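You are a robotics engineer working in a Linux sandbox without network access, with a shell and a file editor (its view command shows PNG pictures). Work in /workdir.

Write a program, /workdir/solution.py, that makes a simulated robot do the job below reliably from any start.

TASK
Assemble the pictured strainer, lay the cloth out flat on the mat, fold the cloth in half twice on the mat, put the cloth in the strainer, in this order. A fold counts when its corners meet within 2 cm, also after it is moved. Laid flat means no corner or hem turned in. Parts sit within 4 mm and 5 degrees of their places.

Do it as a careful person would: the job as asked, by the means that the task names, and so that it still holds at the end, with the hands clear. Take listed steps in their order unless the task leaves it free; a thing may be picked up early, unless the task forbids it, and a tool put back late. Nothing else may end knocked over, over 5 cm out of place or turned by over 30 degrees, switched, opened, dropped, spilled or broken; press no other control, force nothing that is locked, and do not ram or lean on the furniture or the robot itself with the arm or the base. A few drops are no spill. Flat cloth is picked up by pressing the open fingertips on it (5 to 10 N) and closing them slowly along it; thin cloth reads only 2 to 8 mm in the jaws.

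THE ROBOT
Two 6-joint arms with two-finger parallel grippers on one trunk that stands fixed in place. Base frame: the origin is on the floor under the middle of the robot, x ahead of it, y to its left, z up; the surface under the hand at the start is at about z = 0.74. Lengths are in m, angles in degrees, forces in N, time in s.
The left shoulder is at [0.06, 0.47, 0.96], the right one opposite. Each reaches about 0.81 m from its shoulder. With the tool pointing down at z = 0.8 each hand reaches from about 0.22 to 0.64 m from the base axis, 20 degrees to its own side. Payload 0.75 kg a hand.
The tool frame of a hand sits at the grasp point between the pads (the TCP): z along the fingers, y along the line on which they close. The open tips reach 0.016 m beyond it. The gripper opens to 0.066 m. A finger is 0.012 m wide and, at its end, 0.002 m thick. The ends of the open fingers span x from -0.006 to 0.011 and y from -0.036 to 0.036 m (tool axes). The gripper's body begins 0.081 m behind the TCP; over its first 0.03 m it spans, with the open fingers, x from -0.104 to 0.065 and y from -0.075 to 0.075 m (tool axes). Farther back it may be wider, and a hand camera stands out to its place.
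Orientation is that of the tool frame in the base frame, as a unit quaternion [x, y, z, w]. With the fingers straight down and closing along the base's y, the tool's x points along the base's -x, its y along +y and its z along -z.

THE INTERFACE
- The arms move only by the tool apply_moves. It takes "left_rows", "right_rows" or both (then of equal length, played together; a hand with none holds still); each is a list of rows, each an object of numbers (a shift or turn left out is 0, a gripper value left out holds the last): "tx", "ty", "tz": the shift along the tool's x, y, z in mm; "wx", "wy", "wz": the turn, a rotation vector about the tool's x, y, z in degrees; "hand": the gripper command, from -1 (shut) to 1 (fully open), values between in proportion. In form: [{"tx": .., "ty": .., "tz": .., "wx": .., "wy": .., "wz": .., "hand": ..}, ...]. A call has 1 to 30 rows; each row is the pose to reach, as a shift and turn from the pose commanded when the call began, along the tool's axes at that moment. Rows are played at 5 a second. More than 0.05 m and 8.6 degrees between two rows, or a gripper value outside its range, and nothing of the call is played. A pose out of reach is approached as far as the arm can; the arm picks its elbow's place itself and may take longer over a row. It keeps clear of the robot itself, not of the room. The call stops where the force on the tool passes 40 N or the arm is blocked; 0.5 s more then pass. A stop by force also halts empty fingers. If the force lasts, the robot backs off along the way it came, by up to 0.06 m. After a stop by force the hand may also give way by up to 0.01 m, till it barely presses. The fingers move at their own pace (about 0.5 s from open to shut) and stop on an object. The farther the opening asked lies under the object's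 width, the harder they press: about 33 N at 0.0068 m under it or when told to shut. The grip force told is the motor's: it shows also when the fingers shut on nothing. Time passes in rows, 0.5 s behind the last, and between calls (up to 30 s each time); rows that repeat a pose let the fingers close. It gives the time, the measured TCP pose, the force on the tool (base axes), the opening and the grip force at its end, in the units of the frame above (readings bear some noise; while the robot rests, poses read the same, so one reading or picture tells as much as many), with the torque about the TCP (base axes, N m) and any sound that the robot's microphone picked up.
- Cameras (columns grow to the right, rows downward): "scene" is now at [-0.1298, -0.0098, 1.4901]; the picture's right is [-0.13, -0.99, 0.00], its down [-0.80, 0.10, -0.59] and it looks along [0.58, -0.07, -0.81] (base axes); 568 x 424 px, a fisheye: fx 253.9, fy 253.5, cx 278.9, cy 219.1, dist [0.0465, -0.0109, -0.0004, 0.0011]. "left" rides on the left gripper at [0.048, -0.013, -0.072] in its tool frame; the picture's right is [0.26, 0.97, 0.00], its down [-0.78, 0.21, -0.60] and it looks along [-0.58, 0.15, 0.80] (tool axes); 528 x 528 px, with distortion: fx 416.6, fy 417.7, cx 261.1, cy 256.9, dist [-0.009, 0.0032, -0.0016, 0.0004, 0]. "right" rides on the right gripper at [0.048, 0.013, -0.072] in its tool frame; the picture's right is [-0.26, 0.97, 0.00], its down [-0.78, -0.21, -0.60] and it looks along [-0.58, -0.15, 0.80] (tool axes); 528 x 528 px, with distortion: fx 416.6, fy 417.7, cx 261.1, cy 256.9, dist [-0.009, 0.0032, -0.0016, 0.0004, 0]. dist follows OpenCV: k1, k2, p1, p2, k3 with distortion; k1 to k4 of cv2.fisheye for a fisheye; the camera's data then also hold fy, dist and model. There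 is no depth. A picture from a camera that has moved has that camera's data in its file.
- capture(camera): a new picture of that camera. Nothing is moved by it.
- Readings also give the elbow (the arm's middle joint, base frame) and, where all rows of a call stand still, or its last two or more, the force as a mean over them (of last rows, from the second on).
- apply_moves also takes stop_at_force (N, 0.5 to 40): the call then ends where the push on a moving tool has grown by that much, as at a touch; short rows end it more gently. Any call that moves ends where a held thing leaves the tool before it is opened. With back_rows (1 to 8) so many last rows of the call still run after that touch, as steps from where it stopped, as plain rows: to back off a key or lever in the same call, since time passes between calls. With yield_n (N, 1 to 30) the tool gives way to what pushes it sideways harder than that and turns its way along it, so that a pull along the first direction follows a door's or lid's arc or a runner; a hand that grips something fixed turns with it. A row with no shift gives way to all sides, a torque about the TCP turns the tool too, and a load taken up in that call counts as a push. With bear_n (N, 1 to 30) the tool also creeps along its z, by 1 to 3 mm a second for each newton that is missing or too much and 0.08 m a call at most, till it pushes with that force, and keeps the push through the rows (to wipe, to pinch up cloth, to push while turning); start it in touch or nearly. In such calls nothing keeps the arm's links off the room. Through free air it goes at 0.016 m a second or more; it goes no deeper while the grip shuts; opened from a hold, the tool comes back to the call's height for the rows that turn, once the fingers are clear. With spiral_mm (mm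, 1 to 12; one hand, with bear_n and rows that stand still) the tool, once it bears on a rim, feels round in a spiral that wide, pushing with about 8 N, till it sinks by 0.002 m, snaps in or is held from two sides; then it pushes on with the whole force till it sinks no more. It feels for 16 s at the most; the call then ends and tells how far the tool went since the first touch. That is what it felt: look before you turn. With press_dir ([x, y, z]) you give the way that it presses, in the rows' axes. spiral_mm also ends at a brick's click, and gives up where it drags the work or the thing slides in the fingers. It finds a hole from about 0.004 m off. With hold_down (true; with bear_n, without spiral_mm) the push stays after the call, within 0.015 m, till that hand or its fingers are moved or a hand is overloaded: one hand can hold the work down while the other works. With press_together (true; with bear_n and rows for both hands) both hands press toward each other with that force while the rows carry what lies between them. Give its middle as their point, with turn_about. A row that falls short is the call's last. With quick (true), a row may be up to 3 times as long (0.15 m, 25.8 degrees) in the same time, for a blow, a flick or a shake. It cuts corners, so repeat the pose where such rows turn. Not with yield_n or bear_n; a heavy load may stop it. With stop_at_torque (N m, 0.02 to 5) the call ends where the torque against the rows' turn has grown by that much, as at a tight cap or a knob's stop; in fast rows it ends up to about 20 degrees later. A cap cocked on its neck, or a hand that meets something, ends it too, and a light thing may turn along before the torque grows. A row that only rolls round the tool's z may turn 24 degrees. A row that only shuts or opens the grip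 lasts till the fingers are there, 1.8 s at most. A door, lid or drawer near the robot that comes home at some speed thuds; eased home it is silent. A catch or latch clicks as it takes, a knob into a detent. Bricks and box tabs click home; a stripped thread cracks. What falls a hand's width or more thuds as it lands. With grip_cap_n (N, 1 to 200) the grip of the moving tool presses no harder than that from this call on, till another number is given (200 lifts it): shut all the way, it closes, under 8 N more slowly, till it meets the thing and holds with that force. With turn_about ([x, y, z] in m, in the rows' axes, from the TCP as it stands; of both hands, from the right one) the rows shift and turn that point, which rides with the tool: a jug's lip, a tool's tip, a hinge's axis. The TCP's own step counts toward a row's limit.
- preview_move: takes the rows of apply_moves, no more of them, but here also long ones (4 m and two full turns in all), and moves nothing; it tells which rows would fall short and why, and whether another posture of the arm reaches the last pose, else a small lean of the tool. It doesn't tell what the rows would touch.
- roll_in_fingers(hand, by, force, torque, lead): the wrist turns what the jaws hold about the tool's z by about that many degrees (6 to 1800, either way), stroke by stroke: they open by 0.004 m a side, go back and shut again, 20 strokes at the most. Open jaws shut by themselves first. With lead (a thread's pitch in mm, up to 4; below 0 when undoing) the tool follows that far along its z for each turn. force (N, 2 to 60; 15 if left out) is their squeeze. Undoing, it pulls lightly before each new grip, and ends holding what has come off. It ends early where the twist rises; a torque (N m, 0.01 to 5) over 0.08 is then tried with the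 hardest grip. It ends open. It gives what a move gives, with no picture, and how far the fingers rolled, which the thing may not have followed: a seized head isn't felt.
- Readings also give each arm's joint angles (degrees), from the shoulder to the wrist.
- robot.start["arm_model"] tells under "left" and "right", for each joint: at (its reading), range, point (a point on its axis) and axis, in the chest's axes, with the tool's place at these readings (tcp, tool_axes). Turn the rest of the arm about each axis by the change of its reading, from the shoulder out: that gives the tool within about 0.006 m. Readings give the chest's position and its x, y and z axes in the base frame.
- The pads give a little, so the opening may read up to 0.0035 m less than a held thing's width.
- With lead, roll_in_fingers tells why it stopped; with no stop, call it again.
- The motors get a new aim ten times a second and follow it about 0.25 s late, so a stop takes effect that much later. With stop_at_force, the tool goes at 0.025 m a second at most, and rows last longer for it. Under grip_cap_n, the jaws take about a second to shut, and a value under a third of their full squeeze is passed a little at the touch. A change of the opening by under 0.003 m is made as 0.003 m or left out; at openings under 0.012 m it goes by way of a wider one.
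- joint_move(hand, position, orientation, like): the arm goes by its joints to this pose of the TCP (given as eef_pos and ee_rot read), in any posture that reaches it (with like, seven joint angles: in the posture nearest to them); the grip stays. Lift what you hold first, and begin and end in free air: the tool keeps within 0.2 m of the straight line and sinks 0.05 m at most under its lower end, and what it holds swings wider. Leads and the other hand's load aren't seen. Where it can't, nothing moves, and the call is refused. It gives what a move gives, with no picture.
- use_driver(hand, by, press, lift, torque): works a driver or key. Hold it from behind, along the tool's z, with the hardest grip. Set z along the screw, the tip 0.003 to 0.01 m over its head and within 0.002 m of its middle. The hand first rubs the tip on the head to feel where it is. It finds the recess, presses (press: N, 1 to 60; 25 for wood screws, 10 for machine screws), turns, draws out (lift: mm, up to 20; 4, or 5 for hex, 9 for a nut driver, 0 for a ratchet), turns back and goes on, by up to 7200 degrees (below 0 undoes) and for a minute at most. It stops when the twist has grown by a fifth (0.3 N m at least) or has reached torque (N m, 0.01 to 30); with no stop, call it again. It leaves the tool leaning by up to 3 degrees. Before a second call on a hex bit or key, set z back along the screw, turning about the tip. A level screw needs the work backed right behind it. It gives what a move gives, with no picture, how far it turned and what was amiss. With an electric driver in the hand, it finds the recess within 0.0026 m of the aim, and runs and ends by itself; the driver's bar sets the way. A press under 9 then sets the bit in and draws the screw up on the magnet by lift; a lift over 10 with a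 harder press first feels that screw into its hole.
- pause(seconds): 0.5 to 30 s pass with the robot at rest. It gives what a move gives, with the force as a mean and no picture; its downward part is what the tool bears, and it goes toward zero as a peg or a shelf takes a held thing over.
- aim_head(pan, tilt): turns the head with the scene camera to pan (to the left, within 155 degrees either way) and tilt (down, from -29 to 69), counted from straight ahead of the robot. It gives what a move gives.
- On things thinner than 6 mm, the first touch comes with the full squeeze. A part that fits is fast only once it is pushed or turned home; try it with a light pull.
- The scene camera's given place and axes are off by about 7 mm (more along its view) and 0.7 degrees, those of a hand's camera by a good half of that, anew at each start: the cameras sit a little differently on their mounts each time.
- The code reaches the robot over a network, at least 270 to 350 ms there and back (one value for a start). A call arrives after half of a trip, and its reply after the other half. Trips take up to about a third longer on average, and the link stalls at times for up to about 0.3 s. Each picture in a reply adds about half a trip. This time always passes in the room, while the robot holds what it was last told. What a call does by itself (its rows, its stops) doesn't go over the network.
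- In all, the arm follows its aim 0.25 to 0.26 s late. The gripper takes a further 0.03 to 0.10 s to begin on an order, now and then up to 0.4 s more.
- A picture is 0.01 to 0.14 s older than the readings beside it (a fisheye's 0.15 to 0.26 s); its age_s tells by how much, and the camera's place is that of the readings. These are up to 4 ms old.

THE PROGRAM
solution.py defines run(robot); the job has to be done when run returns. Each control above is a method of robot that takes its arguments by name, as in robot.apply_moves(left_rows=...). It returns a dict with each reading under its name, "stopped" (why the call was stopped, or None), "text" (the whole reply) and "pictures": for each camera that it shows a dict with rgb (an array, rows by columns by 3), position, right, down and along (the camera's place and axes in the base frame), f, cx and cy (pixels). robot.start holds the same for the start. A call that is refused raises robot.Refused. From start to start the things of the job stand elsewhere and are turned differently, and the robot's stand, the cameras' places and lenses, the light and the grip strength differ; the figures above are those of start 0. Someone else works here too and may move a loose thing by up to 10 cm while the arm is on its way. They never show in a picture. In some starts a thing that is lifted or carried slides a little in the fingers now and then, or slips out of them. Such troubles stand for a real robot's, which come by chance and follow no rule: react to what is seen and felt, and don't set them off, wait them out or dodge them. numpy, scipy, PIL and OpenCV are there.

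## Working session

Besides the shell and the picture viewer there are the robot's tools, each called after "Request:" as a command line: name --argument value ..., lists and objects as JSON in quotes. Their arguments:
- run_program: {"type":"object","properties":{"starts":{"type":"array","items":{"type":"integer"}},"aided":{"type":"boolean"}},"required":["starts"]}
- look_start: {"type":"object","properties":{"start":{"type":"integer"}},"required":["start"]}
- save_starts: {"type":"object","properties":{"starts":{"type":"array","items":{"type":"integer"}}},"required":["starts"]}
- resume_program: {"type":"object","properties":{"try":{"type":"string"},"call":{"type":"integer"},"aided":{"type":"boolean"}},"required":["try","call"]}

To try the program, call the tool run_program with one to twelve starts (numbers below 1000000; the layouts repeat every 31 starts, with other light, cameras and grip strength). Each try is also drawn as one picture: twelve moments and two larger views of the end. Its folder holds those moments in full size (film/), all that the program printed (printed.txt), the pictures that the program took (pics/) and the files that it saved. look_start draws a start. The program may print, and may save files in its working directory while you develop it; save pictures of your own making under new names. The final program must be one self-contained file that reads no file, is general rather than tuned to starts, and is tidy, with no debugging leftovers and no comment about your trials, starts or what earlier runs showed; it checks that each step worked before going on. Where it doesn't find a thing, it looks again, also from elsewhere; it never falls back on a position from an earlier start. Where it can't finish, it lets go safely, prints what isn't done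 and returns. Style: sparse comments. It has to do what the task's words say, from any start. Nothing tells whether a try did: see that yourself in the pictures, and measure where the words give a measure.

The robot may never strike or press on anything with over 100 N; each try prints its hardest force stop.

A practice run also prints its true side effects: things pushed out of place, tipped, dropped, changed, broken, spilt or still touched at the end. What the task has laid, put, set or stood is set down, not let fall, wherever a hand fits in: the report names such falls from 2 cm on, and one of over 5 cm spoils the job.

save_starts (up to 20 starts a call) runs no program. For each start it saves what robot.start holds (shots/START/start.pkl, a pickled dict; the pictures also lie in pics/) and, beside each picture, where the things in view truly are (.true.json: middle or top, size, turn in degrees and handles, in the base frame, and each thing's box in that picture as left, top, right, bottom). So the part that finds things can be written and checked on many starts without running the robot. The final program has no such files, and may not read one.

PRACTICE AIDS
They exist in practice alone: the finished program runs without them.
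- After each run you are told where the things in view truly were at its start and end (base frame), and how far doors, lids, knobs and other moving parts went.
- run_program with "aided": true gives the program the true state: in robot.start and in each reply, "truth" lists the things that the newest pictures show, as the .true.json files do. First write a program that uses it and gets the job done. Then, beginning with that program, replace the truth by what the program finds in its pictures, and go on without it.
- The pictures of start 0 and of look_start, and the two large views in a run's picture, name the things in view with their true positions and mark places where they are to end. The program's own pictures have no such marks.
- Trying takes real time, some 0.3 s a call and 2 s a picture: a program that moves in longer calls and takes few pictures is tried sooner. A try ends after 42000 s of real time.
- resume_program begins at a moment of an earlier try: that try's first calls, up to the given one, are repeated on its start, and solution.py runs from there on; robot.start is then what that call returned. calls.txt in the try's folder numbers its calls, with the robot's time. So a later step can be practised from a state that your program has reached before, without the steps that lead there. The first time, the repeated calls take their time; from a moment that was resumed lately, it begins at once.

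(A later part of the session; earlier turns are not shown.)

```bash
cd /workdir && ls && wc -l src/*.py exp/e7.py && ls runs | tail -30
```

```text
an1.py
an10.py
an11.py
an12.py
an13.py
an14.py
an15.py
an16.py
an17.py
an18.py
an19.py
an2.py
an20.py
an21.py
an22.py
an23.py
an24.py
an25.py
an26.py
an27.py
an28.py
an3.py
an4.py
an5.py
an6.py
an7.py
an8.py
an9.py
ba.py
build.py
calls.py
cv1.py
draw
dry.py
dry2.py
dry3.py
dry4.py
dry5.py
ds.py
exp
fit1.py
fit2.py
geo.py
kin.py
mkset.py
mont.py
pics
pv.py
replay.py
rr.sh
runs
set
shots
show_truth.py
snap.py
solution.py
sp.py
src
src_v008
src_v009
src_v018
src_v019
src_v020
src_v022
src_v023
start0
state
sumr.py
sv.py
t1.py
t2.py
t3.py
t4.py
t5.py
t6.py
t7.py
t8.py
t9.py
t_rails.py
v
x_base.py
zc.py
   219 src/10_core.py
   143 src/15_shapes.py
   369 src/20_arm.py
   135 src/30_calibration.py
   132 src/40_parts.py
   345 src/50_assembly.py
   164 src/60_cloth_vision.py
   287 src/70_cloth.py
   317 src/75_steps.py
   208 src/85_dbg.py
    86 exp/e7.py
  2405 total
021_start1
021_start2
021_start3
021_start4
021_start5
021_start6
021_start7
021_start8
021_start9
022_start9
023_start0
023_start1
023_start2
023_start3
023_start4
023_start5
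023_start6
023_start7
023_start8
023_start9
024_start0
024_start1
024_start10
024_start11
024_start2
024_start4
024_start5
024_start6
024_start7
024_start8
```

```bash
cd /workdir && cat src/70_cloth.py
```

```text
# ---------------------------------------------------------------- handling the cloth

PRESS = 6.0
EMPTY = 0.0007
FIRM = 0.0014
LEANS = np.array([np.zeros(3)] + [toward(way) * size for size in range(4, 62, 4) for way in range(0, 360, 30)])
# The open fingertips close along a heading and meet at the spot, while the hand slides that way by so much.
# Slack is how far the heading may be changed; another try is made so much farther along it.
Pinch = collections.namedtuple('Pinch', 'spot closing opening slide scoop slack creep press', defaults=(0, 0, 0, 0, PRESS))


def upright(T):
    """A tool's lean, as a rotation vector in degrees, and its orientation without it."""
    lean = unit(np.cross(T[:3, 2], UP)) * np.degrees(np.arccos(min(1, -T[2, 2])))
    return lean, turn(-np.radians(lean)) @ T[:3, :3]


def pairings(options):
    """Choices of one (cost, poses...) for each arm in which the arms keep apart: their costs and first poses, cheapest first."""
    for choice in sorted(itertools.product(*options.values()), key=lambda c: sum(option[0] for option in c)):
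        poses = {arm: option[1] for arm, option in zip(options, choice)}
        if len(choice) == 1 or (all(hand_gap(A, B) > 0.011 for A, B in zip(choice[0][1:], choice[1][1:]))
                                and arm_gap({arm: arm.reach(T, margin=-3) for arm, T in poses.items()}) > 0.008):
            yield sum(option[0] for option in choice), poses


def together(options):
    return next(pairings(options), (np.inf, None))


class Handling:
    """Looking at, pinching, carrying and releasing cloth with one hand or both."""

    def __init__(self, rig, mat, sieve):
        self.rig, self.mat, self.sieve = rig, mat, sieve
        self.middle = mat[:3, 3]
        dish = sieve @ inverse(SIEVE_SEAT)
        self.obstacles = [(DISH, dish), (SIEVE, sieve)] + [(RAIL, dish @ seat) for seat in RAIL_SEATS]

    def ground(self, p):
        if square_distance(self.sieve, p) < 0.101:
            return self.sieve[2, 3] + MESH_HEIGHT
        return MAT_TOP if square_distance(self.mat, p) < MAT_HALF else TABLE

    def crowding(self, T):
        """A cost for a hand close to the strainer, the table or what stands behind the mat; infinite if too close."""
        body = apply(T, HAND.points)
        low = body[body[:, 2] < 0.85]
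        room = body[body[:, 0] > 0.22, 2].min(initial=1) - MAT_TOP + 0.005
        if len(low):
            room = min([room] + [shape.distance(S, low) for shape, S in self.obstacles])
        behind = body[body[:, 1] < self.middle[1] + 0.3] - self.middle
        beyond = (behind[:, 0] - MAT_HALF - 0.15 * behind[:, 2]).max(initial=0)
        return np.inf if room < 0.003 else 100 * (max(0, 0.012 - room) + beyond)

    # ------------------------------------------------------------ looking

    def viewpoints(self, arm, centre, radius, shares=(1, 0.6, 0.2)):
        """Costs and poses from which the hand camera sees a circle on the table, steeply and whole."""
        marks = centre + np.array([toward(way) * radius * size for way in range(0, 360, 30) for size in (0.6, 1)])
        found = []
        for share, lean, row in itertools.product(shares, range(-18, 31, 6), (-0.2, -0.1, 0)):
            T = arm.viewpoint(centre, tool_down(arm.bearing(centre) * share + 70 * min(share, 0), lean), 0.12 + 1.7 * radius, row)
            if T[2, 3] > SAFE_HEIGHT + 0.05 and arm.reach(T, margin=4) is not None:
                own = apply(inverse(T @ arm.mount), marks)
                seen = View.sample(~arm.fingers, own[:, :2] / own[:, 2:] * arm.lens[0] + arm.lens[1])
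                found.append((lean / 20 + 10 * (1 - seen.mean()) + self.crowding(T), T))
        return sorted(found, key=lambda option: option[0])[:20]

    def look(self, centre, radius=0.19):
        """Two pictures of the cloth's place: one from each free hand, or both from the hand that gets there."""
        centre = at(centre, self.ground(centre))
        options = {arm: self.viewpoints(arm, centre, radius) for arm in self.rig.arms if arm not in self.rig.holding}
        options = {arm: found for arm, found in options.items() if found}
        if len(options) == 2 and abs(centre[1]) < 0.2 and together(options)[1]:
            self.rig.go(together(options)[1])
            return Sight([self.rig.look(arm) for arm in options], centre)
        views = []
        for arm in sorted(options, key=lambda arm: options[arm][0][0] - arm.side * centre[1] * 10)[:1]:
            for found in (options[arm], [] if self.rig.holding else self.viewpoints(arm, centre, radius, (-arm.side, arm.side * 0.01 - 0.8))):
                for _, T in found[:1]:
                    self.rig.go({arm: T})
                    views.append(self.rig.look(arm))
        if not views:
            raise Failed('no hand camera gets to see the cloth')
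        return Sight(views, centre)

    def find(self, guess=None, radius=0.19):
        """A sight of the whole cloth."""
        def places():
            if guess is not None:
                yield guess
            self.rig.park()
            yield from cloth_places(self.rig.look())
            yield from (self.middle + [dx, dy, 0] for dx, dy in ((0.08, 0.33), (0, 0), (-0.05, -0.325), (0, 0.55)))

        for place in places():
            with contextlib.suppress(Failed):
                sight = self.look(place, radius)
                if sight.found and not sight.whole:
                    sight = self.look(sight.middle, 0.22)
                if sight.found:
                    return sight
        raise Failed('the cloth was not found')

    # ------------------------------------------------------------ planning

    def grips(self, arm, pinch, flip):
        """Costs and tool poses for the pinch, with the hand camera on one side of the closing line."""
        found = []
        for swerve, lean in itertools.product(np.arange(-pinch.slack, pinch.slack + 1, 15), range(-44, 45, 4)):
            closing = pinch.closing + swerve
            R = turn(np.cross(toward(closing), UP) * np.radians(pinch.scoop)) @ tool_down(closing + flip, lean)
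            height = self.ground(pinch.spot) + 0.006 * abs(R[2, 0]) + pinch.opening / 2 * abs(R[2, 1])
            end = pose(at(pinch.spot, height) - R[:, 2] * TIP, R)
            T = shifted(end, -toward(pinch.closing) * pinch.slide)
            if all(arm.reach(S, margin=2) is not None for S in (T, backed(T, 0.05), end)):
                cost = abs(swerve) / 15 + abs(lean) / 20 + abs(wrap(closing + flip - arm.bearing(pinch.spot))) / 120 + self.crowding(T)
                found += [(cost, T, end)] * bool(cost < np.inf and self.crowding(end) < np.inf)
        return found

    def holds(self, arm, point, before, swing, lean):
        """Costs and poses with the fingertips at point that follow the pose before, turned by swing and leaned as wanted."""
        leaned, R = upright(before)
        roll = arm.reach(before, margin=-3)[5]
        twists = (0, 9, -9) if abs(roll) > 2.6 else (0,)
        costs = norm(LEANS - lean) / 10 + (norm(LEANS - leaned) / 12) ** 2
        for i, twist in itertools.product(np.argsort(costs), twists):
            S = turn(np.radians(LEANS[i])) @ spin(swing + twist) @ R
            T = pose(point - S[:, 2] * TIP, S)
            joints = arm.reach(T, margin=2)
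            if joints is not None and abs(joints[5] - roll) < 2.8 and self.crowding(T) < 2:
                yield costs[i] + abs(twist) / 10, T, nudged(before, difference(T, before) / 2)

    def plan(self, poses, routes, turns=None, lean=0):
        """Cost and poses that take the fingertips through the routes, turning them about the vertical by so many degrees."""
        begin = {arm: arm.reach(T, margin=-3) for arm, T in poses.items()}
        if any(q is None for q in begin.values()):
            return np.inf, None
        total, legs = 0, []
        for i in range(len(next(iter(routes.values())))):
            for count in (1, 20, 90):
                cost, leg = together({arm: list(itertools.islice(self.holds(
                    arm, np.array(routes[arm][i], float), T, np.diff(turns[arm], prepend=0)[i] if turns else 0, lean), count))
                    for arm, T in poses.items()})
                if leg:
                    break
            else:
                dbg('no leg', i, [routes[arm][i] for arm in routes]) if os.environ.get('LEGS') else None  # DBG
                return np.inf, None
            total, poses, legs = total + cost, leg, legs + [leg]
        try:
            self.rig.lines({arm: [leg[arm] for leg in legs] for arm in poses}, 0.03, begin)
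        except Failed:
            return np.inf, None
        return total / len(legs), legs

    def choose(self, pinches, routes=None, turns=None):
        """The cost and the poses of the best way to make the pinches and then follow the routes."""
        options = {(arm, flip): self.grips(arm, pinch, flip) for arm, pinch in pinches.items() for flip in (90, -90)}
        best = np.inf, None
        for flips in itertools.product((90, -90), repeat=len(pinches)):
            for cost, poses in itertools.islice(pairings({arm: options[arm, flip] for arm, flip in zip(pinches, flips)}), 0, 12, 4):
                if cost < best[0] and self.way_up(poses):
                    cost += self.plan(poses, routes, turns)[0] if routes else 0
                    best = min(best, (cost, poses), key=lambda b: b[0])
                    if cost < np.inf:
                        break
        return best

    # ------------------------------------------------------------ touching

    def way_up(self, poses, sweep=np.zeros(3)):
        """Routes that take the hands from these poses, after a level sweep, up to a safe height."""
        routes = {}
        for arm, T in poses.items():
            p, back = tips(T) + sweep, at(-T[:3, 2], 0)
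            routes[arm] = [p, p + back * 0.02 + UP * 0.035, at(p + back * 0.06, max(SAFE_HEIGHT, p[2] + 0.06))][0 if sweep.any() else 1:]
        legs = self.plan(poses, routes)[1]
        return legs and {arm: [leg[arm] for leg in legs] for arm in poses}

    def pinch(self, pinches, poses, least=FIRM, tries=3, most=FULL_OPEN):
        """Come down on the cloth and pinch it; a hand that gets too little tries again, wider. True if every hand holds some.

        A pleat that reads thicker than most is low and blunt, and its inner layers would slip out: it is gathered once more.
        """
        rig, arms = self.rig, list(poses)
        if len(arms) + len(rig.holding) == 1:
            rig.park(rig.other(arms[0]))
        above = self.way_up(poses)
        rig.go({arm: above[arm][-1] for arm in arms}, {arm: pinches[arm].opening for arm in arms})
        rig.follow({arm: [above[arm][0], backed(T, 0.016)] for arm, T in poses.items()}, 0.025)
        rig.holding += arms
        for left in reversed(range(tries)):
            if rig.stopped or not self.gather(pinches, poses):
                return False
            if max(arm.width for arm in arms) > most:
                wider, most = -0.012, FULL_OPEN
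            else:
                wider, arms = 0.012, [arm for arm in arms if arm.width < least]
            if not arms or not left:
                break
            pinches = {arm: pinches[arm]._replace(spot=pinches[arm].spot + toward(pinches[arm].closing) * pinches[arm].creep,
                                                  opening=min(pinches[arm].opening + wider, FULL_OPEN)) for arm in arms}
            poses = {arm: shifted(poses[arm], toward(pinches[arm].closing) * pinches[arm].creep) for arm in arms}
            rig.follow({arm: [shifted(arm.tool(arm.goal), UP * 0.004)] for arm in arms}, widths=dict.fromkeys(arms, 0.02))
            rig.follow({arm: [backed(T, 0.016)] for arm, T in poses.items()}, 0.008, widths={arm: pinches[arm].opening for arm in arms})
        return self.has_cloth()

    def smooth(self, strokes, height):
        """Stroke outward over a corner with each shut hand, at that height, press it down and draw it on by the stroke's slide."""
        rig, poses = self.rig, self.choose(strokes)[1]
        begin = poses and {arm: shifted(T, UP * height - toward(strokes[arm].closing) * 0.03) for arm, T in poses.items()}
        above = begin and self.way_up(begin)
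        dbg('smooth', bool(above), [(arm.name, s.slide) for arm, s in strokes.items()])  # DBG
        if not above:
            return False
        if len(poses) == 1:
            rig.park(rig.other(*poses))
        rig.go({arm: above[arm][-1] for arm in poses}, 0.0)
        rig.follow({arm: [above[arm][0], T] for arm, T in begin.items()}, 0.02)
        rig.follow({arm: [shifted(T, UP * height)] for arm, T in poses.items()}, 0.008)
        dbg_cloth('skimmed', self); dbg([mm(tips(arm.tool()) - strokes[arm].spot) for arm in poses])  # DBG
        self.gather(strokes, poses)
        dbg_cloth('drawn', self)  # DBG
        self.withdraw(list(poses))
        dbg_cloth('smoothed', self)  # DBG
        return True

    def gather(self, pinches, poses):
        """Press the open fingertips down and close them slowly."""
        rig, arms = self.rig, list(poses)
        rig.settle(arms, 0.002, 1, 2)
        if not rig.follow({arm: [shifted(T, -UP * 0.001)] for arm, T in poses.items()}, 0.006):
            return False
        rig.play({arm: [arm.goal] * 2 for arm in arms}, None, {arm: np.outer([0.5, 1], -pinches[arm].press * UP) for arm in arms})
        dbg('pressed', [(arm.name, mm(difference(arm.tool(), T)), last_force(arm), np.round(T[:3, 0], 1), int(norm(upright(T)[0]))) for arm, T in poses.items()])  # DBG
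        shares = np.linspace(0, 1, 6)[1:]
        routes = {arm: [shifted(T, at(pinches[arm].spot - tips(T), -pinches[arm].opening / 2 * abs(T[2, 1])) * s) for s in shares]
                  for arm, T in poses.items()}
        done = rig.play(rig.lines(routes, 0.05), {arm: pinches[arm].opening * (1 - shares) for arm in arms},
                        {arm: -pinches[arm].press * UP for arm in arms})
        dbg('pinched', [(arm.name, arm.width, mm(difference(arm.tool(), routes[arm][-1]))[:3]) for arm in arms], [round(pinches[arm].opening * 1000) for arm in arms])  # DBG
        return done

    def has_cloth(self):
        return not self.rig.stopped and all(arm.width > EMPTY for arm in self.rig.holding)

    def held_at(self):
        return {arm: tips(arm.tool(arm.goal)) for arm in self.rig.holding}

    def carry(self, routes, turns=None, step=0.025, lean=0):
        """Take the fingertips through the routes. True if the cloth is still held at the end."""
        legs = self.plan({arm: arm.tool(arm.goal) for arm in routes}, routes, turns, lean)[1]
        if legs is None:
            raise Failed('the hands do not reach the cloth\'s place')
        self.rig.follow({arm: [leg[arm] for leg in legs] for arm in routes}, step)
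        return self.has_cloth()

    def release(self, way=np.zeros(3), opening=0.03, sweep=0.0, lift=0.0):
        """Open while the hands move along way, which unrolls the pinched hem, and rise."""
        rig = self.rig
        arms, rig.holding = rig.holding, []
        shares = np.linspace(0, 1, 4)[1:]
        poses = {arm: arm.tool(arm.goal) for arm in arms}
        legs = self.plan(poses, {arm: [tips(T) + way * opening / 2 + UP * lift] for arm, T in poses.items()})[1] or [poses]
        routes = {arm: [nudged(T, difference(legs[0][arm], T) * s) for s in shares] for arm, T in poses.items()}
        paths = rig.lines(routes, 0.05)
        rig.play(paths, {arm: np.linspace(0, opening, len(path) + 1)[1:] for arm, path in paths.items()})
        dbg_cloth('opened', self, DBG.get('pairs'))  # DBG
        self.withdraw(arms, way * sweep)

    def withdraw(self, arms, sweep=np.zeros(3)):
        poses = {arm: arm.tool(arm.goal) for arm in arms}
        straight = {arm: [shifted(T, UP * 0.1)] for arm, T in poses.items()}
        self.rig.follow(self.way_up(poses, sweep) or self.way_up(poses) or straight, 0.018)

    def put_down(self):
        """Lower whatever the hands still hold, and let go."""
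        points = self.held_at()
        with contextlib.suppress(Failed):
            if max(p[2] for p in points.values()) > MAT_TOP + 0.03:
                low = {arm: np.clip(at(p, 0), self.middle + [-0.12, -0.12, 0.02], self.middle + [0.1, 0.35, 0.02]) for arm, p in points.items()}
                self.carry({arm: [at(low[arm], p[2]), low[arm]] for arm, p in points.items()})
        self.release()
```

```bash
cd /workdir && cat src/75_steps.py
```

```text
# ---------------------------------------------------------------- spreading, folding and stowing the cloth

VARIANT = dict(hem=0, hem_release='plain', near=0, two_opening=0.055, bias=0.002, inset=0.052, spring=0.006, way=-135)  # DBG
RELEASES = dict(sweep=(30, dict(opening=0.016, sweep=0.028, lift=0.005)), wide=(0, dict(opening=0.06)), plain=(0, dict(opening=0.03)), back=(-25, dict(opening=0.03)), ahead=(30, dict(opening=0.03)), low=(0, dict(opening=0.04, lift=-0.007)))  # DBG
# Where the fingertips meet, along the hem and inward from a corner, and their opening (mm).
STYLES = [(14, 11, 32), (14, 16, 40)]
PLEAT = 0.015
AWAY = toward(0)


def landing(end, way, length, drag=0.04):
    """A way for the fingertips that lays hanging cloth down so that it trails behind them."""
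    s = np.linspace(0, 1, 8)[:, None]
    path = end - way * (length + drag) * (1 - s) + UP * (length - 0.004) * (1 - 0.25 * s - 0.75 * s ** 2.5)
    return [path[0] + UP * 0.03, *path]


def part(routes, first, end=None):
    return {arm: route[first:end] for arm, route in routes.items()}


class Laundry(Handling):
    def __init__(self, rig, mat, sieve):
        super().__init__(rig, mat, sieve)
        # The flat cloth's place: on the mat, and as far as it allows in both arms' reach.
        self.place = self.middle + [-0.025, np.clip(-0.4 * self.middle[1], -0.025, 0.01), 0]
        # For the second fold both hands meet on the strip, one behind the other; the far one needs it on its own side.
        self.side = 1 if self.middle[1] > -0.02 else -1
        self.strip = self.middle + [-0.075, self.side * 0.042 - self.middle[1], 0]
        self.strip[1] = np.clip(self.strip[1], self.middle[1] - 0.03, self.middle[1] + 0.028)

    def on_mat(self, points, margin=0.0):
        return square_distance(self.mat, points).max() < MAT_HALF - margin

    def over_edge(self, end, length, low):
        """A landing that draws the hanging cloth up over the table's near edge, which unrolls its hem."""
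        marks = (0.02, length + 0.04), (-0.08, length + 0.025), (-0.08, low), (0.01, low)
        return [at([self.middle[0] - MAT_HALF + x, end[1]], TABLE + z) for x, z in marks] + [end]

    def lay(self, routes, way, style):
        """Follow the routes down to the mat and let go there."""
        lean, options = RELEASES[style]
        if not self.carry(routes, step=0.018, lean=np.cross(-way, UP) * lean):
            return False
        dbg_cloth('laid', self, DBG.get('pairs')); dbg([(arm.name, int(norm(upright(arm.tool())[0])), mm(tips(arm.tool()) - routes[arm][-1])) for arm in routes], dbg_widths(self))  # DBG
        self.release(way * ('sweep' in options), **options)
        return True

    # ------------------------------------------------------------ spreading

    def take_corner(self, sight, skip):
        """Pinch a corner of the outline, with the left hand if it gets there. Returns the arm that holds it."""
        corners = sight.corners[skip:] + sight.corners[:skip]
        for arm, corner in itertools.product(self.rig.arms, corners):
            pinches = {arm: Pinch(corner.place + corner.inward * 0.015, heading(corner.inward) + 90, 0.042, slack=45)}
            cost, poses = self.choose(pinches)
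            if cost < 8:
                dbg('CORNER', arm.name, corner.place, corner.doubt, 'off', dbg_off(self, corner.place), cost)  # DBG
                return arm if self.pinch(pinches, poses, tries=2) else None
        raise Failed('no corner of the cloth is in reach')

    def hang(self, arm, point, roll):
        """Lift the held cloth clear of the table and bring it to point, with the wrist at that angle."""
        T = arm.tool(arm.goal)
        here, inward = tips(T), unit(at(point - tips(T), 0))
        swing = arm.bearing(point) + roll - arm.bearing(here) - wrap(heading(-upright(T)[1][:, 0]) - arm.bearing(here))
        self.rig.park(self.rig.other(arm))
        return self.carry({arm: [here + inward * 0.03 + UP * 0.11, at(here + inward * 0.11, 1.09), point]}, {arm: np.array([0, 0.6, 1]) * swing})

    def second_pinches(self, sight, held):
        """Costs and pinches for the right hand: on a corner next to the held one, or on a hem by the farthest."""
        farthest = norm(sight.outline - held).max()
        for corner in sight.corners:
            distance = norm(corner.place - held)
            if distance > max(farthest - 0.015, SIDE):
                for hem in sight.legs(corner):
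                    length = min(norm(hem - corner.place), 0.11)
                    spot = corner.place + unit(hem - corner.place) * max(length - 0.02, 0.02)
                    inward = sight.inward(spot, 0.015)
                    yield (corner.doubt + abs(corner.angle - 90) / 30 + 3 - 30 * length,
                           Pinch(spot + inward * 0.011, heading(inward), 0.032, slack=30, creep=0.006))
            elif distance > 0.19:
                yield 2 * corner.doubt - 1, self.corner_pinch(corner, unit(held - corner.place))[0]

    def trail(self):
        """The left hand draws the hanging cloth down along the mat. Returns the right hand's pinch on it."""
        rig, start = self.rig, np.array([0.42, min(self.middle[1], -0.01), 1.13])
        end = at(start + [0, 0.36, 0], MAT_TOP + 0.02)
        for roll, limit in ((-30, 4), (60, 5), (15, np.inf)):
            if not self.hang(rig.left, start, roll):
                return None
            rig.rest(1)
            if not self.carry({rig.left: [start + [0, 0.02, -0.04], end]}, step=0.02):
                return None
            sight = self.look(end - [0.02, 0.26, 0], 0.17)
            dbg_cloth('kite', self)  # DBG
            for cost, pinch in sorted(self.second_pinches(sight, end), key=lambda option: option[0]) if sight.found else []:
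                dbg('tip', cost, pinch.spot[:2], 'off', dbg_off(self, pinch.spot), norm(pinch.spot - end))  # DBG
                poses = cost < limit and self.choose({rig.right: pinch})[1]
                if poses:
                    return {rig.right: pinch}, poses
                if cost > limit:
                    break
        return None

    def open_out(self, sight, skip):
        """Hang the cloth from a corner, take it with the other hand as well, and lay it out."""
        rig, arm = self.rig, self.take_corner(sight, skip)
        if arm is rig.right:
            if self.hang(arm, np.array([0.36, self.middle[1] - 0.06, 1.1]), 0):
                self.carry({arm: [at([0.34, 0.13], MAT_TOP + 0.02)]}, step=0.02)
            return False
        second = arm and self.trail()
        if not second or not self.pinch(*second, tries=2):
            return False
        points = self.held_at()
        width = norm(points[rig.left] - points[rig.right]) - 0.01
        return self.through({arm: p + UP * 0.05 for arm, p in points.items()}) and self.lay_out(self.stretch(width), 0.02, False, 'sweep')

    def line(self, middle, width):
        return {arm: middle + [0, arm.side * width / 2, 0] for arm in self.rig.arms}

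    def through(self, *stages, step=0.025):
        return self.carry({arm: [stage[arm] for stage in stages] for arm in stages[0]}, step=step)

    def stretch(self, width):
        """Part the hands over the mat till the cloth just holds them back; returns how far apart they are then, or None if it is lost."""
        rig, high, lags = self.rig, at([0.45, self.place[1] + 0.015], 1.01), []
        for wanted in np.arange(width - 0.012, 0.4, 0.012):
            if not self.through(self.line(high, wanted), step=0.025):
                return None
            width = tips(rig.left.tool())[1] - tips(rig.right.tool())[1]
            dbg('stretching', wanted, width, dbg_widths(self))  # DBG
            lags.append(wanted - width)
            if len(lags) > 2 and lags[-1] > min(np.min(lags[1:]), 0.003) + 0.0045:
                break
        dbg('stretched', 0.0, width, dbg_widths(self)); dbg_cloth('taut', self)  # DBG
        return width - 0.002

    def laying_path(self, width, gathered, away):
        length = min(SIDE - gathered, SIDE ** 2 / (width + 0.025))
        end = self.place + [0, max(0, self.middle[1] - 0.145 + width / 2 - self.place[1]), 0.008]
        ahead = AWAY * (SIDE / 2 - gathered)
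        return self.over_edge(end + ahead, SIDE - gathered, SIDE - gathered - 0.035) if away else landing(end - ahead, -AWAY, length)

    def lay_out(self, width, gathered, away, style):
        """Lay the cloth that hangs between the hands down, away from the robot or toward it."""
        if width is None:
            return False
        first, *path = [self.line(p, width) for p in self.laying_path(width, gathered, away)]
        if not self.through(first):
            return False
        self.rig.rest(0.8)
        dbg_cloth('curtain', self); dbg(dbg_widths(self))  # DBG
        return self.lay({arm: [stage[arm] for stage in path] for arm in self.rig.arms}, AWAY if away else -AWAY, style)

    @staticmethod
    def corner_pinch(corner, along, straight=False):
        """A pinch across that hem of the corner which runs most nearly along the given way; also the hem's direction."""
        inset, depth, opening = np.array(STYLES[VARIANT['hem']]) / 1000
        side = np.sign(np.cross(along, corner.inward)[2]) or 1
        hem = along if straight else spin(-45 * side) @ corner.inward
        inward = spin(90 * side) @ hem
        return Pinch(corner.place + hem * inset + inward * depth, heading(inward), opening, slack=45, creep=0.006), hem

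    def pair_job(self, sight, a, b):
        """Pinches at the corners a (left hand) and b, and the way from there to the mat."""
        rig, along, straight = self.rig, unit(b.place - a.place), sight.off_hem(a, b) < 0.04
        inset, depth, opening = np.array(STYLES[VARIANT['hem']]) / 1000
        (left, left_hem), (right, right_hem) = self.corner_pinch(a, along, straight), self.corner_pinch(b, -along, straight)
        pinches, middle, apart = {rig.left: left, rig.right: right}, (left.spot + right.spot) / 2, left.spot - right.spot
        swing, width = wrap(90 - heading(apart)), np.clip(norm(b.place - a.place), 0.262, 0.272) - 2 * inset + 0.003
        inward = unit(sight.points.mean(0) - middle)
        near = (spin(swing) @ inward)[0] > 0
        away = not near or VARIANT['near']
        path = self.laying_path(width, depth + opening / 2, away)
        lifts = [middle + inward * 0.01 + UP * 0.04, at(middle + inward * 0.04, 0.87), at(middle * 0.6 + path[0] * 0.4, 0.96),
                 at(middle * 0.3 + path[0] * 0.7, 1.02)]
        shares = np.array([0, 0, 0.5] + [1] * (len(path) + 1))
        slack = max(min(norm(apart), width) - 0.017, 0.15)
        widths = [norm(apart) - 0.004] + [slack] * 3 + [width] * len(path)
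        routes = {arm: [p + spin(swing * s) @ unit(apart) * arm.side * w / 2 for p, s, w in zip(lifts + path, shares, widths)] for arm in rig.arms}
        turns = {arm: (swing + wrap(heading(-apart) - heading(hem))) * shares for arm, hem in zip(rig.arms, (left_hem, -right_hem))}
        cost, poses = self.choose(pinches, routes, turns)
        return cost + abs(swing) / 60 + 3 * near, pinches, poses, routes, turns, width if straight else None, slack, away, near

    def lay_by_corners(self, sight, pairs):
        """Lift the cloth by two corners and lay it on the mat."""
        best = np.inf,
        for doubt, a, b in pairs:
            for pair in ((a, b), (b, a)):
                if doubt + 1 < best[0] and pair[0].place[1] > pair[1].place[1] - 0.08:
                    job = self.pair_job(sight, *pair)
                    dbg('hem', doubt, job[0], [dbg_off(self, c.place) for c in pair], [dbg_ids(self, c.place)[0] for c in pair], job[5] is not None)  # DBG
                    best = min(best, (doubt + job[0] / 3,) + job[1:], key=lambda b: b[0])
        if best[0] == np.inf:
            raise Failed('no two corners of the cloth are in reach')
        _, pinches, poses, routes, turns, width, slack, away, near = best
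        dbg('chosen', 'near' if near else 'far', 'away' if away else 'toward')  # DBG
        if not (self.pinch(pinches, poses) and self.carry(part(routes, 0, 1)) and self.carry(part(routes, 1, 4), part(turns, 1, 4))):
            return False
        _, depth, opening = np.array(STYLES[VARIANT['hem']]) / 1000
        return self.lay_out(width or self.stretch(slack + 0.01), depth + opening / 2, away, 'plain' if near else VARIANT['hem_release'])

    def lies_flat(self, sight):
        if sight.area < 0.93:
            return False
        corners, sides, stray = sight.rectangle()
        dbg('flat?', sight.area, mm(sides[:3]), mm(sides[3:]), stray, [dbg_off(self, p) for p in corners], corners.mean(0) - self.place, heading(corners[3] + corners[2] - corners[0] - corners[1]))  # DBG
        return sides.min() > 0.256 and stray < 0.012 and self.on_mat(corners, -0.008)

    def spread(self, sight=None):
        """Lay the cloth flat on the mat; returns the sight of it."""
        pair_tries = misses = 0
        for _ in range(14):
            sight = sight or self.find()
            DBG['pairs'] = None; dbg_cloth('STATE', self); dbg_time()  # DBG
            if self.lies_flat(sight) and False or dbg_flat(self):
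                return sight
            pairs = [pair for pair in sight.pairs() if pair[0] < (9 if sight.area > 0.7 else 7)][:3]
            by_pair = pairs and sight.area > 0.33 and abs(sight.middle[1]) < 0.25 and pair_tries < (6 if sight.area > 0.7 else 2)
            try:
                if by_pair:
                    pair_tries += 1
                    DBG['hems'] += 1; VARIANT.update(hem=DBG['hems'] // 3 % 2, hem_release=('plain', 'back', 'low')[DBG['hems'] % 3], near=DBG['hems'] // 2 % 2); dbg('HEM', VARIANT['hem'], VARIANT['hem_release'])  # DBG
                    done = self.lay_by_corners(sight, pairs)
                else:
                    pair_tries = 0
                    done = self.open_out(sight, misses % 3)
                    misses = 0 if done else misses + 1
            except Failed as trouble:
                dbg('TROUBLE', trouble)  # DBG
                pair_tries, done = 6 if by_pair else 0, False
            dbg('STEP', 'hem' if by_pair else 'corner', done, dbg_widths(self))  # DBG
            if self.rig.holding:
                self.put_down()
            sight = self.find(self.place if done else sight.middle)
        raise Failed('the cloth could not be laid flat')

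    # ------------------------------------------------------------ folding

    def hang_job(self, pinches, path, way, swing=0.0):
        """Cost, poses, routes and turns for lifting the pinched cloth and laying it along the path."""
        middle = np.mean([pinch.spot for pinch in pinches.values()], 0)
        lifts = [middle + UP * 0.04, *np.linspace(at(middle, path[0][2]), path[0], 4)]
        shares = np.array([0, 0, 1 / 3, 2 / 3] + [1] * len(path))
        routes = {arm: [p + spin(swing * s) @ (pinch.spot - middle) for p, s in zip(lifts + path[1:], shares)] for arm, pinch in pinches.items()}
        turns = dict.fromkeys(pinches, swing * shares)
        cost, poses = self.choose(pinches, routes, turns)
        return cost + abs(swing) / 90, pinches, poses, routes, turns, way

    def fold(self, job, release, **firmness):
        cost, pinches, poses, routes, turns, way = job
        if cost == np.inf:
            raise Failed('the hands do not reach across the cloth')
        dbg('fold plan', cost, [(arm.name, p.spot[:2], int(turns[arm][-1])) for arm, p in pinches.items()], heading(way))  # DBG
        crease = np.mean([p.spot for p in pinches.values()], 0); DBG['pairs'] = dbg_pairs(self, crease, list(pinches.values())[0].closing)  # DBG
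        if not self.pinch(pinches, poses, **firmness):
            return False
        dbg_cloth('gathered', self, DBG['pairs'])  # DBG
        if not (self.carry(part(routes, 0, 2), step=0.018) and self.carry(part(routes, 2, 5), part(turns, 2, 5), step=0.018)):
            return False
        self.rig.rest(0.8)
        dbg_cloth('lifted', self, DBG['pairs']); dbg(dbg_widths(self), [tips(arm.tool()) for arm in pinches]); self.rig.look()  # DBG
        return self.lay(part(routes, 5), way, release)

    def halve(self, ends, inset, opening, bias, length, **firmness):
        """Lift the cloth along the line between the ends, so that both halves hang, and lay it down with the fold away from the robot."""
        along = unit(ends[0] - ends[1])
        pinches = {arm: Pinch(end - along * arm.side * inset + spin(90) @ along * bias, heading(along) + 90, opening)
                   for arm, end in zip(self.rig.arms, ends)}
        path = self.over_edge(self.folded + AWAY * (SIDE / 4 - PLEAT) + UP * 0.009, SIDE / 2 - PLEAT, length)
        return self.fold(self.hang_job(pinches, path, AWAY, wrap(90 - heading(along))), 'sweep', **firmness)

    def fold_once(self, sight):
        quad = sight.rectangle()[0]
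        self.folded = self.strip
        return self.halve([(quad[0] + quad[3]) / 2, (quad[1] + quad[2]) / 2], 0.025, 0.04, 0.002, 0.085)

    def fold_again(self, sight):
        quad = sight.quad()
        self.folded = at([self.strip[0], max(0.015, self.middle[1] - 0.04)], MAT_TOP)
        ends = [(quad[2] + quad[3]) / 2, (quad[0] + quad[1]) / 2][::self.side]
        return self.halve(ends, 0.017, VARIANT['two_opening'], VARIANT['bias'], 0.075, least=0.0025, most=0.0055)

    def square_up(self, sight, corners):
        """Press the corners of a diagonal down, and stretch it if it is the shorter one."""
        quad = sight.quad()
        lengths = norm(quad[:2] - quad[2:])
        near, far = sight.rectangle()[0][[corners, corners + 2]]
        short = (lengths[1 - corners] - lengths[corners]) / 2
        pull, outward = short + VARIANT['spring'] if short > 0.003 else 0, unit(near - far)
        dbg('diagonal', corners, short, pull)  # DBG
        strokes = [Pinch(near + outward * (pull - 0.016), heading(outward), 0, pull, slack=90, press=4),
                   Pinch(far + outward * 0.016, heading(-outward), 0, slack=90, press=5)]
        return self.smooth(dict(zip(self.rig.arms, strokes[::-1] if corners else strokes)), 0.008)

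    def pat(self, sight):
        """Press the stack of corners down."""
        quad = sight.quad()
        corner = quad[1 if self.side > 0 else 0]
        outward = unit(corner - quad.mean(0))
        return self.smooth({self.rig.right: Pinch(corner - outward * 0.022, heading(outward), 0, slack=90, press=5)}, 0.012)

    # ------------------------------------------------------------ stowing

    def stow(self, sight, place, corner):
        """Take the folded cloth by a pleat behind its four corners, and lay it into the sieve."""
        quad, way = sight.quad(), toward(VARIANT['way'])
        outward = unit(quad[corner] - quad.mean(0))
        pinch = Pinch(quad[corner] - outward * VARIANT['inset'], heading(outward), 0.066, press=10)
        first, *path = landing(place + way * (0.095 - VARIANT['inset'] - PLEAT) + UP * 0.009, way, 0.19 - VARIANT['inset'] - PLEAT)
        dbg('stow', place)  # DBG
        job = self.hang_job({self.rig.right: pinch}, [first + UP * 0.025] + path, way, wrap(heading(way) - heading(outward)))
        return self.fold(job, 'wide', least=0.003)
```

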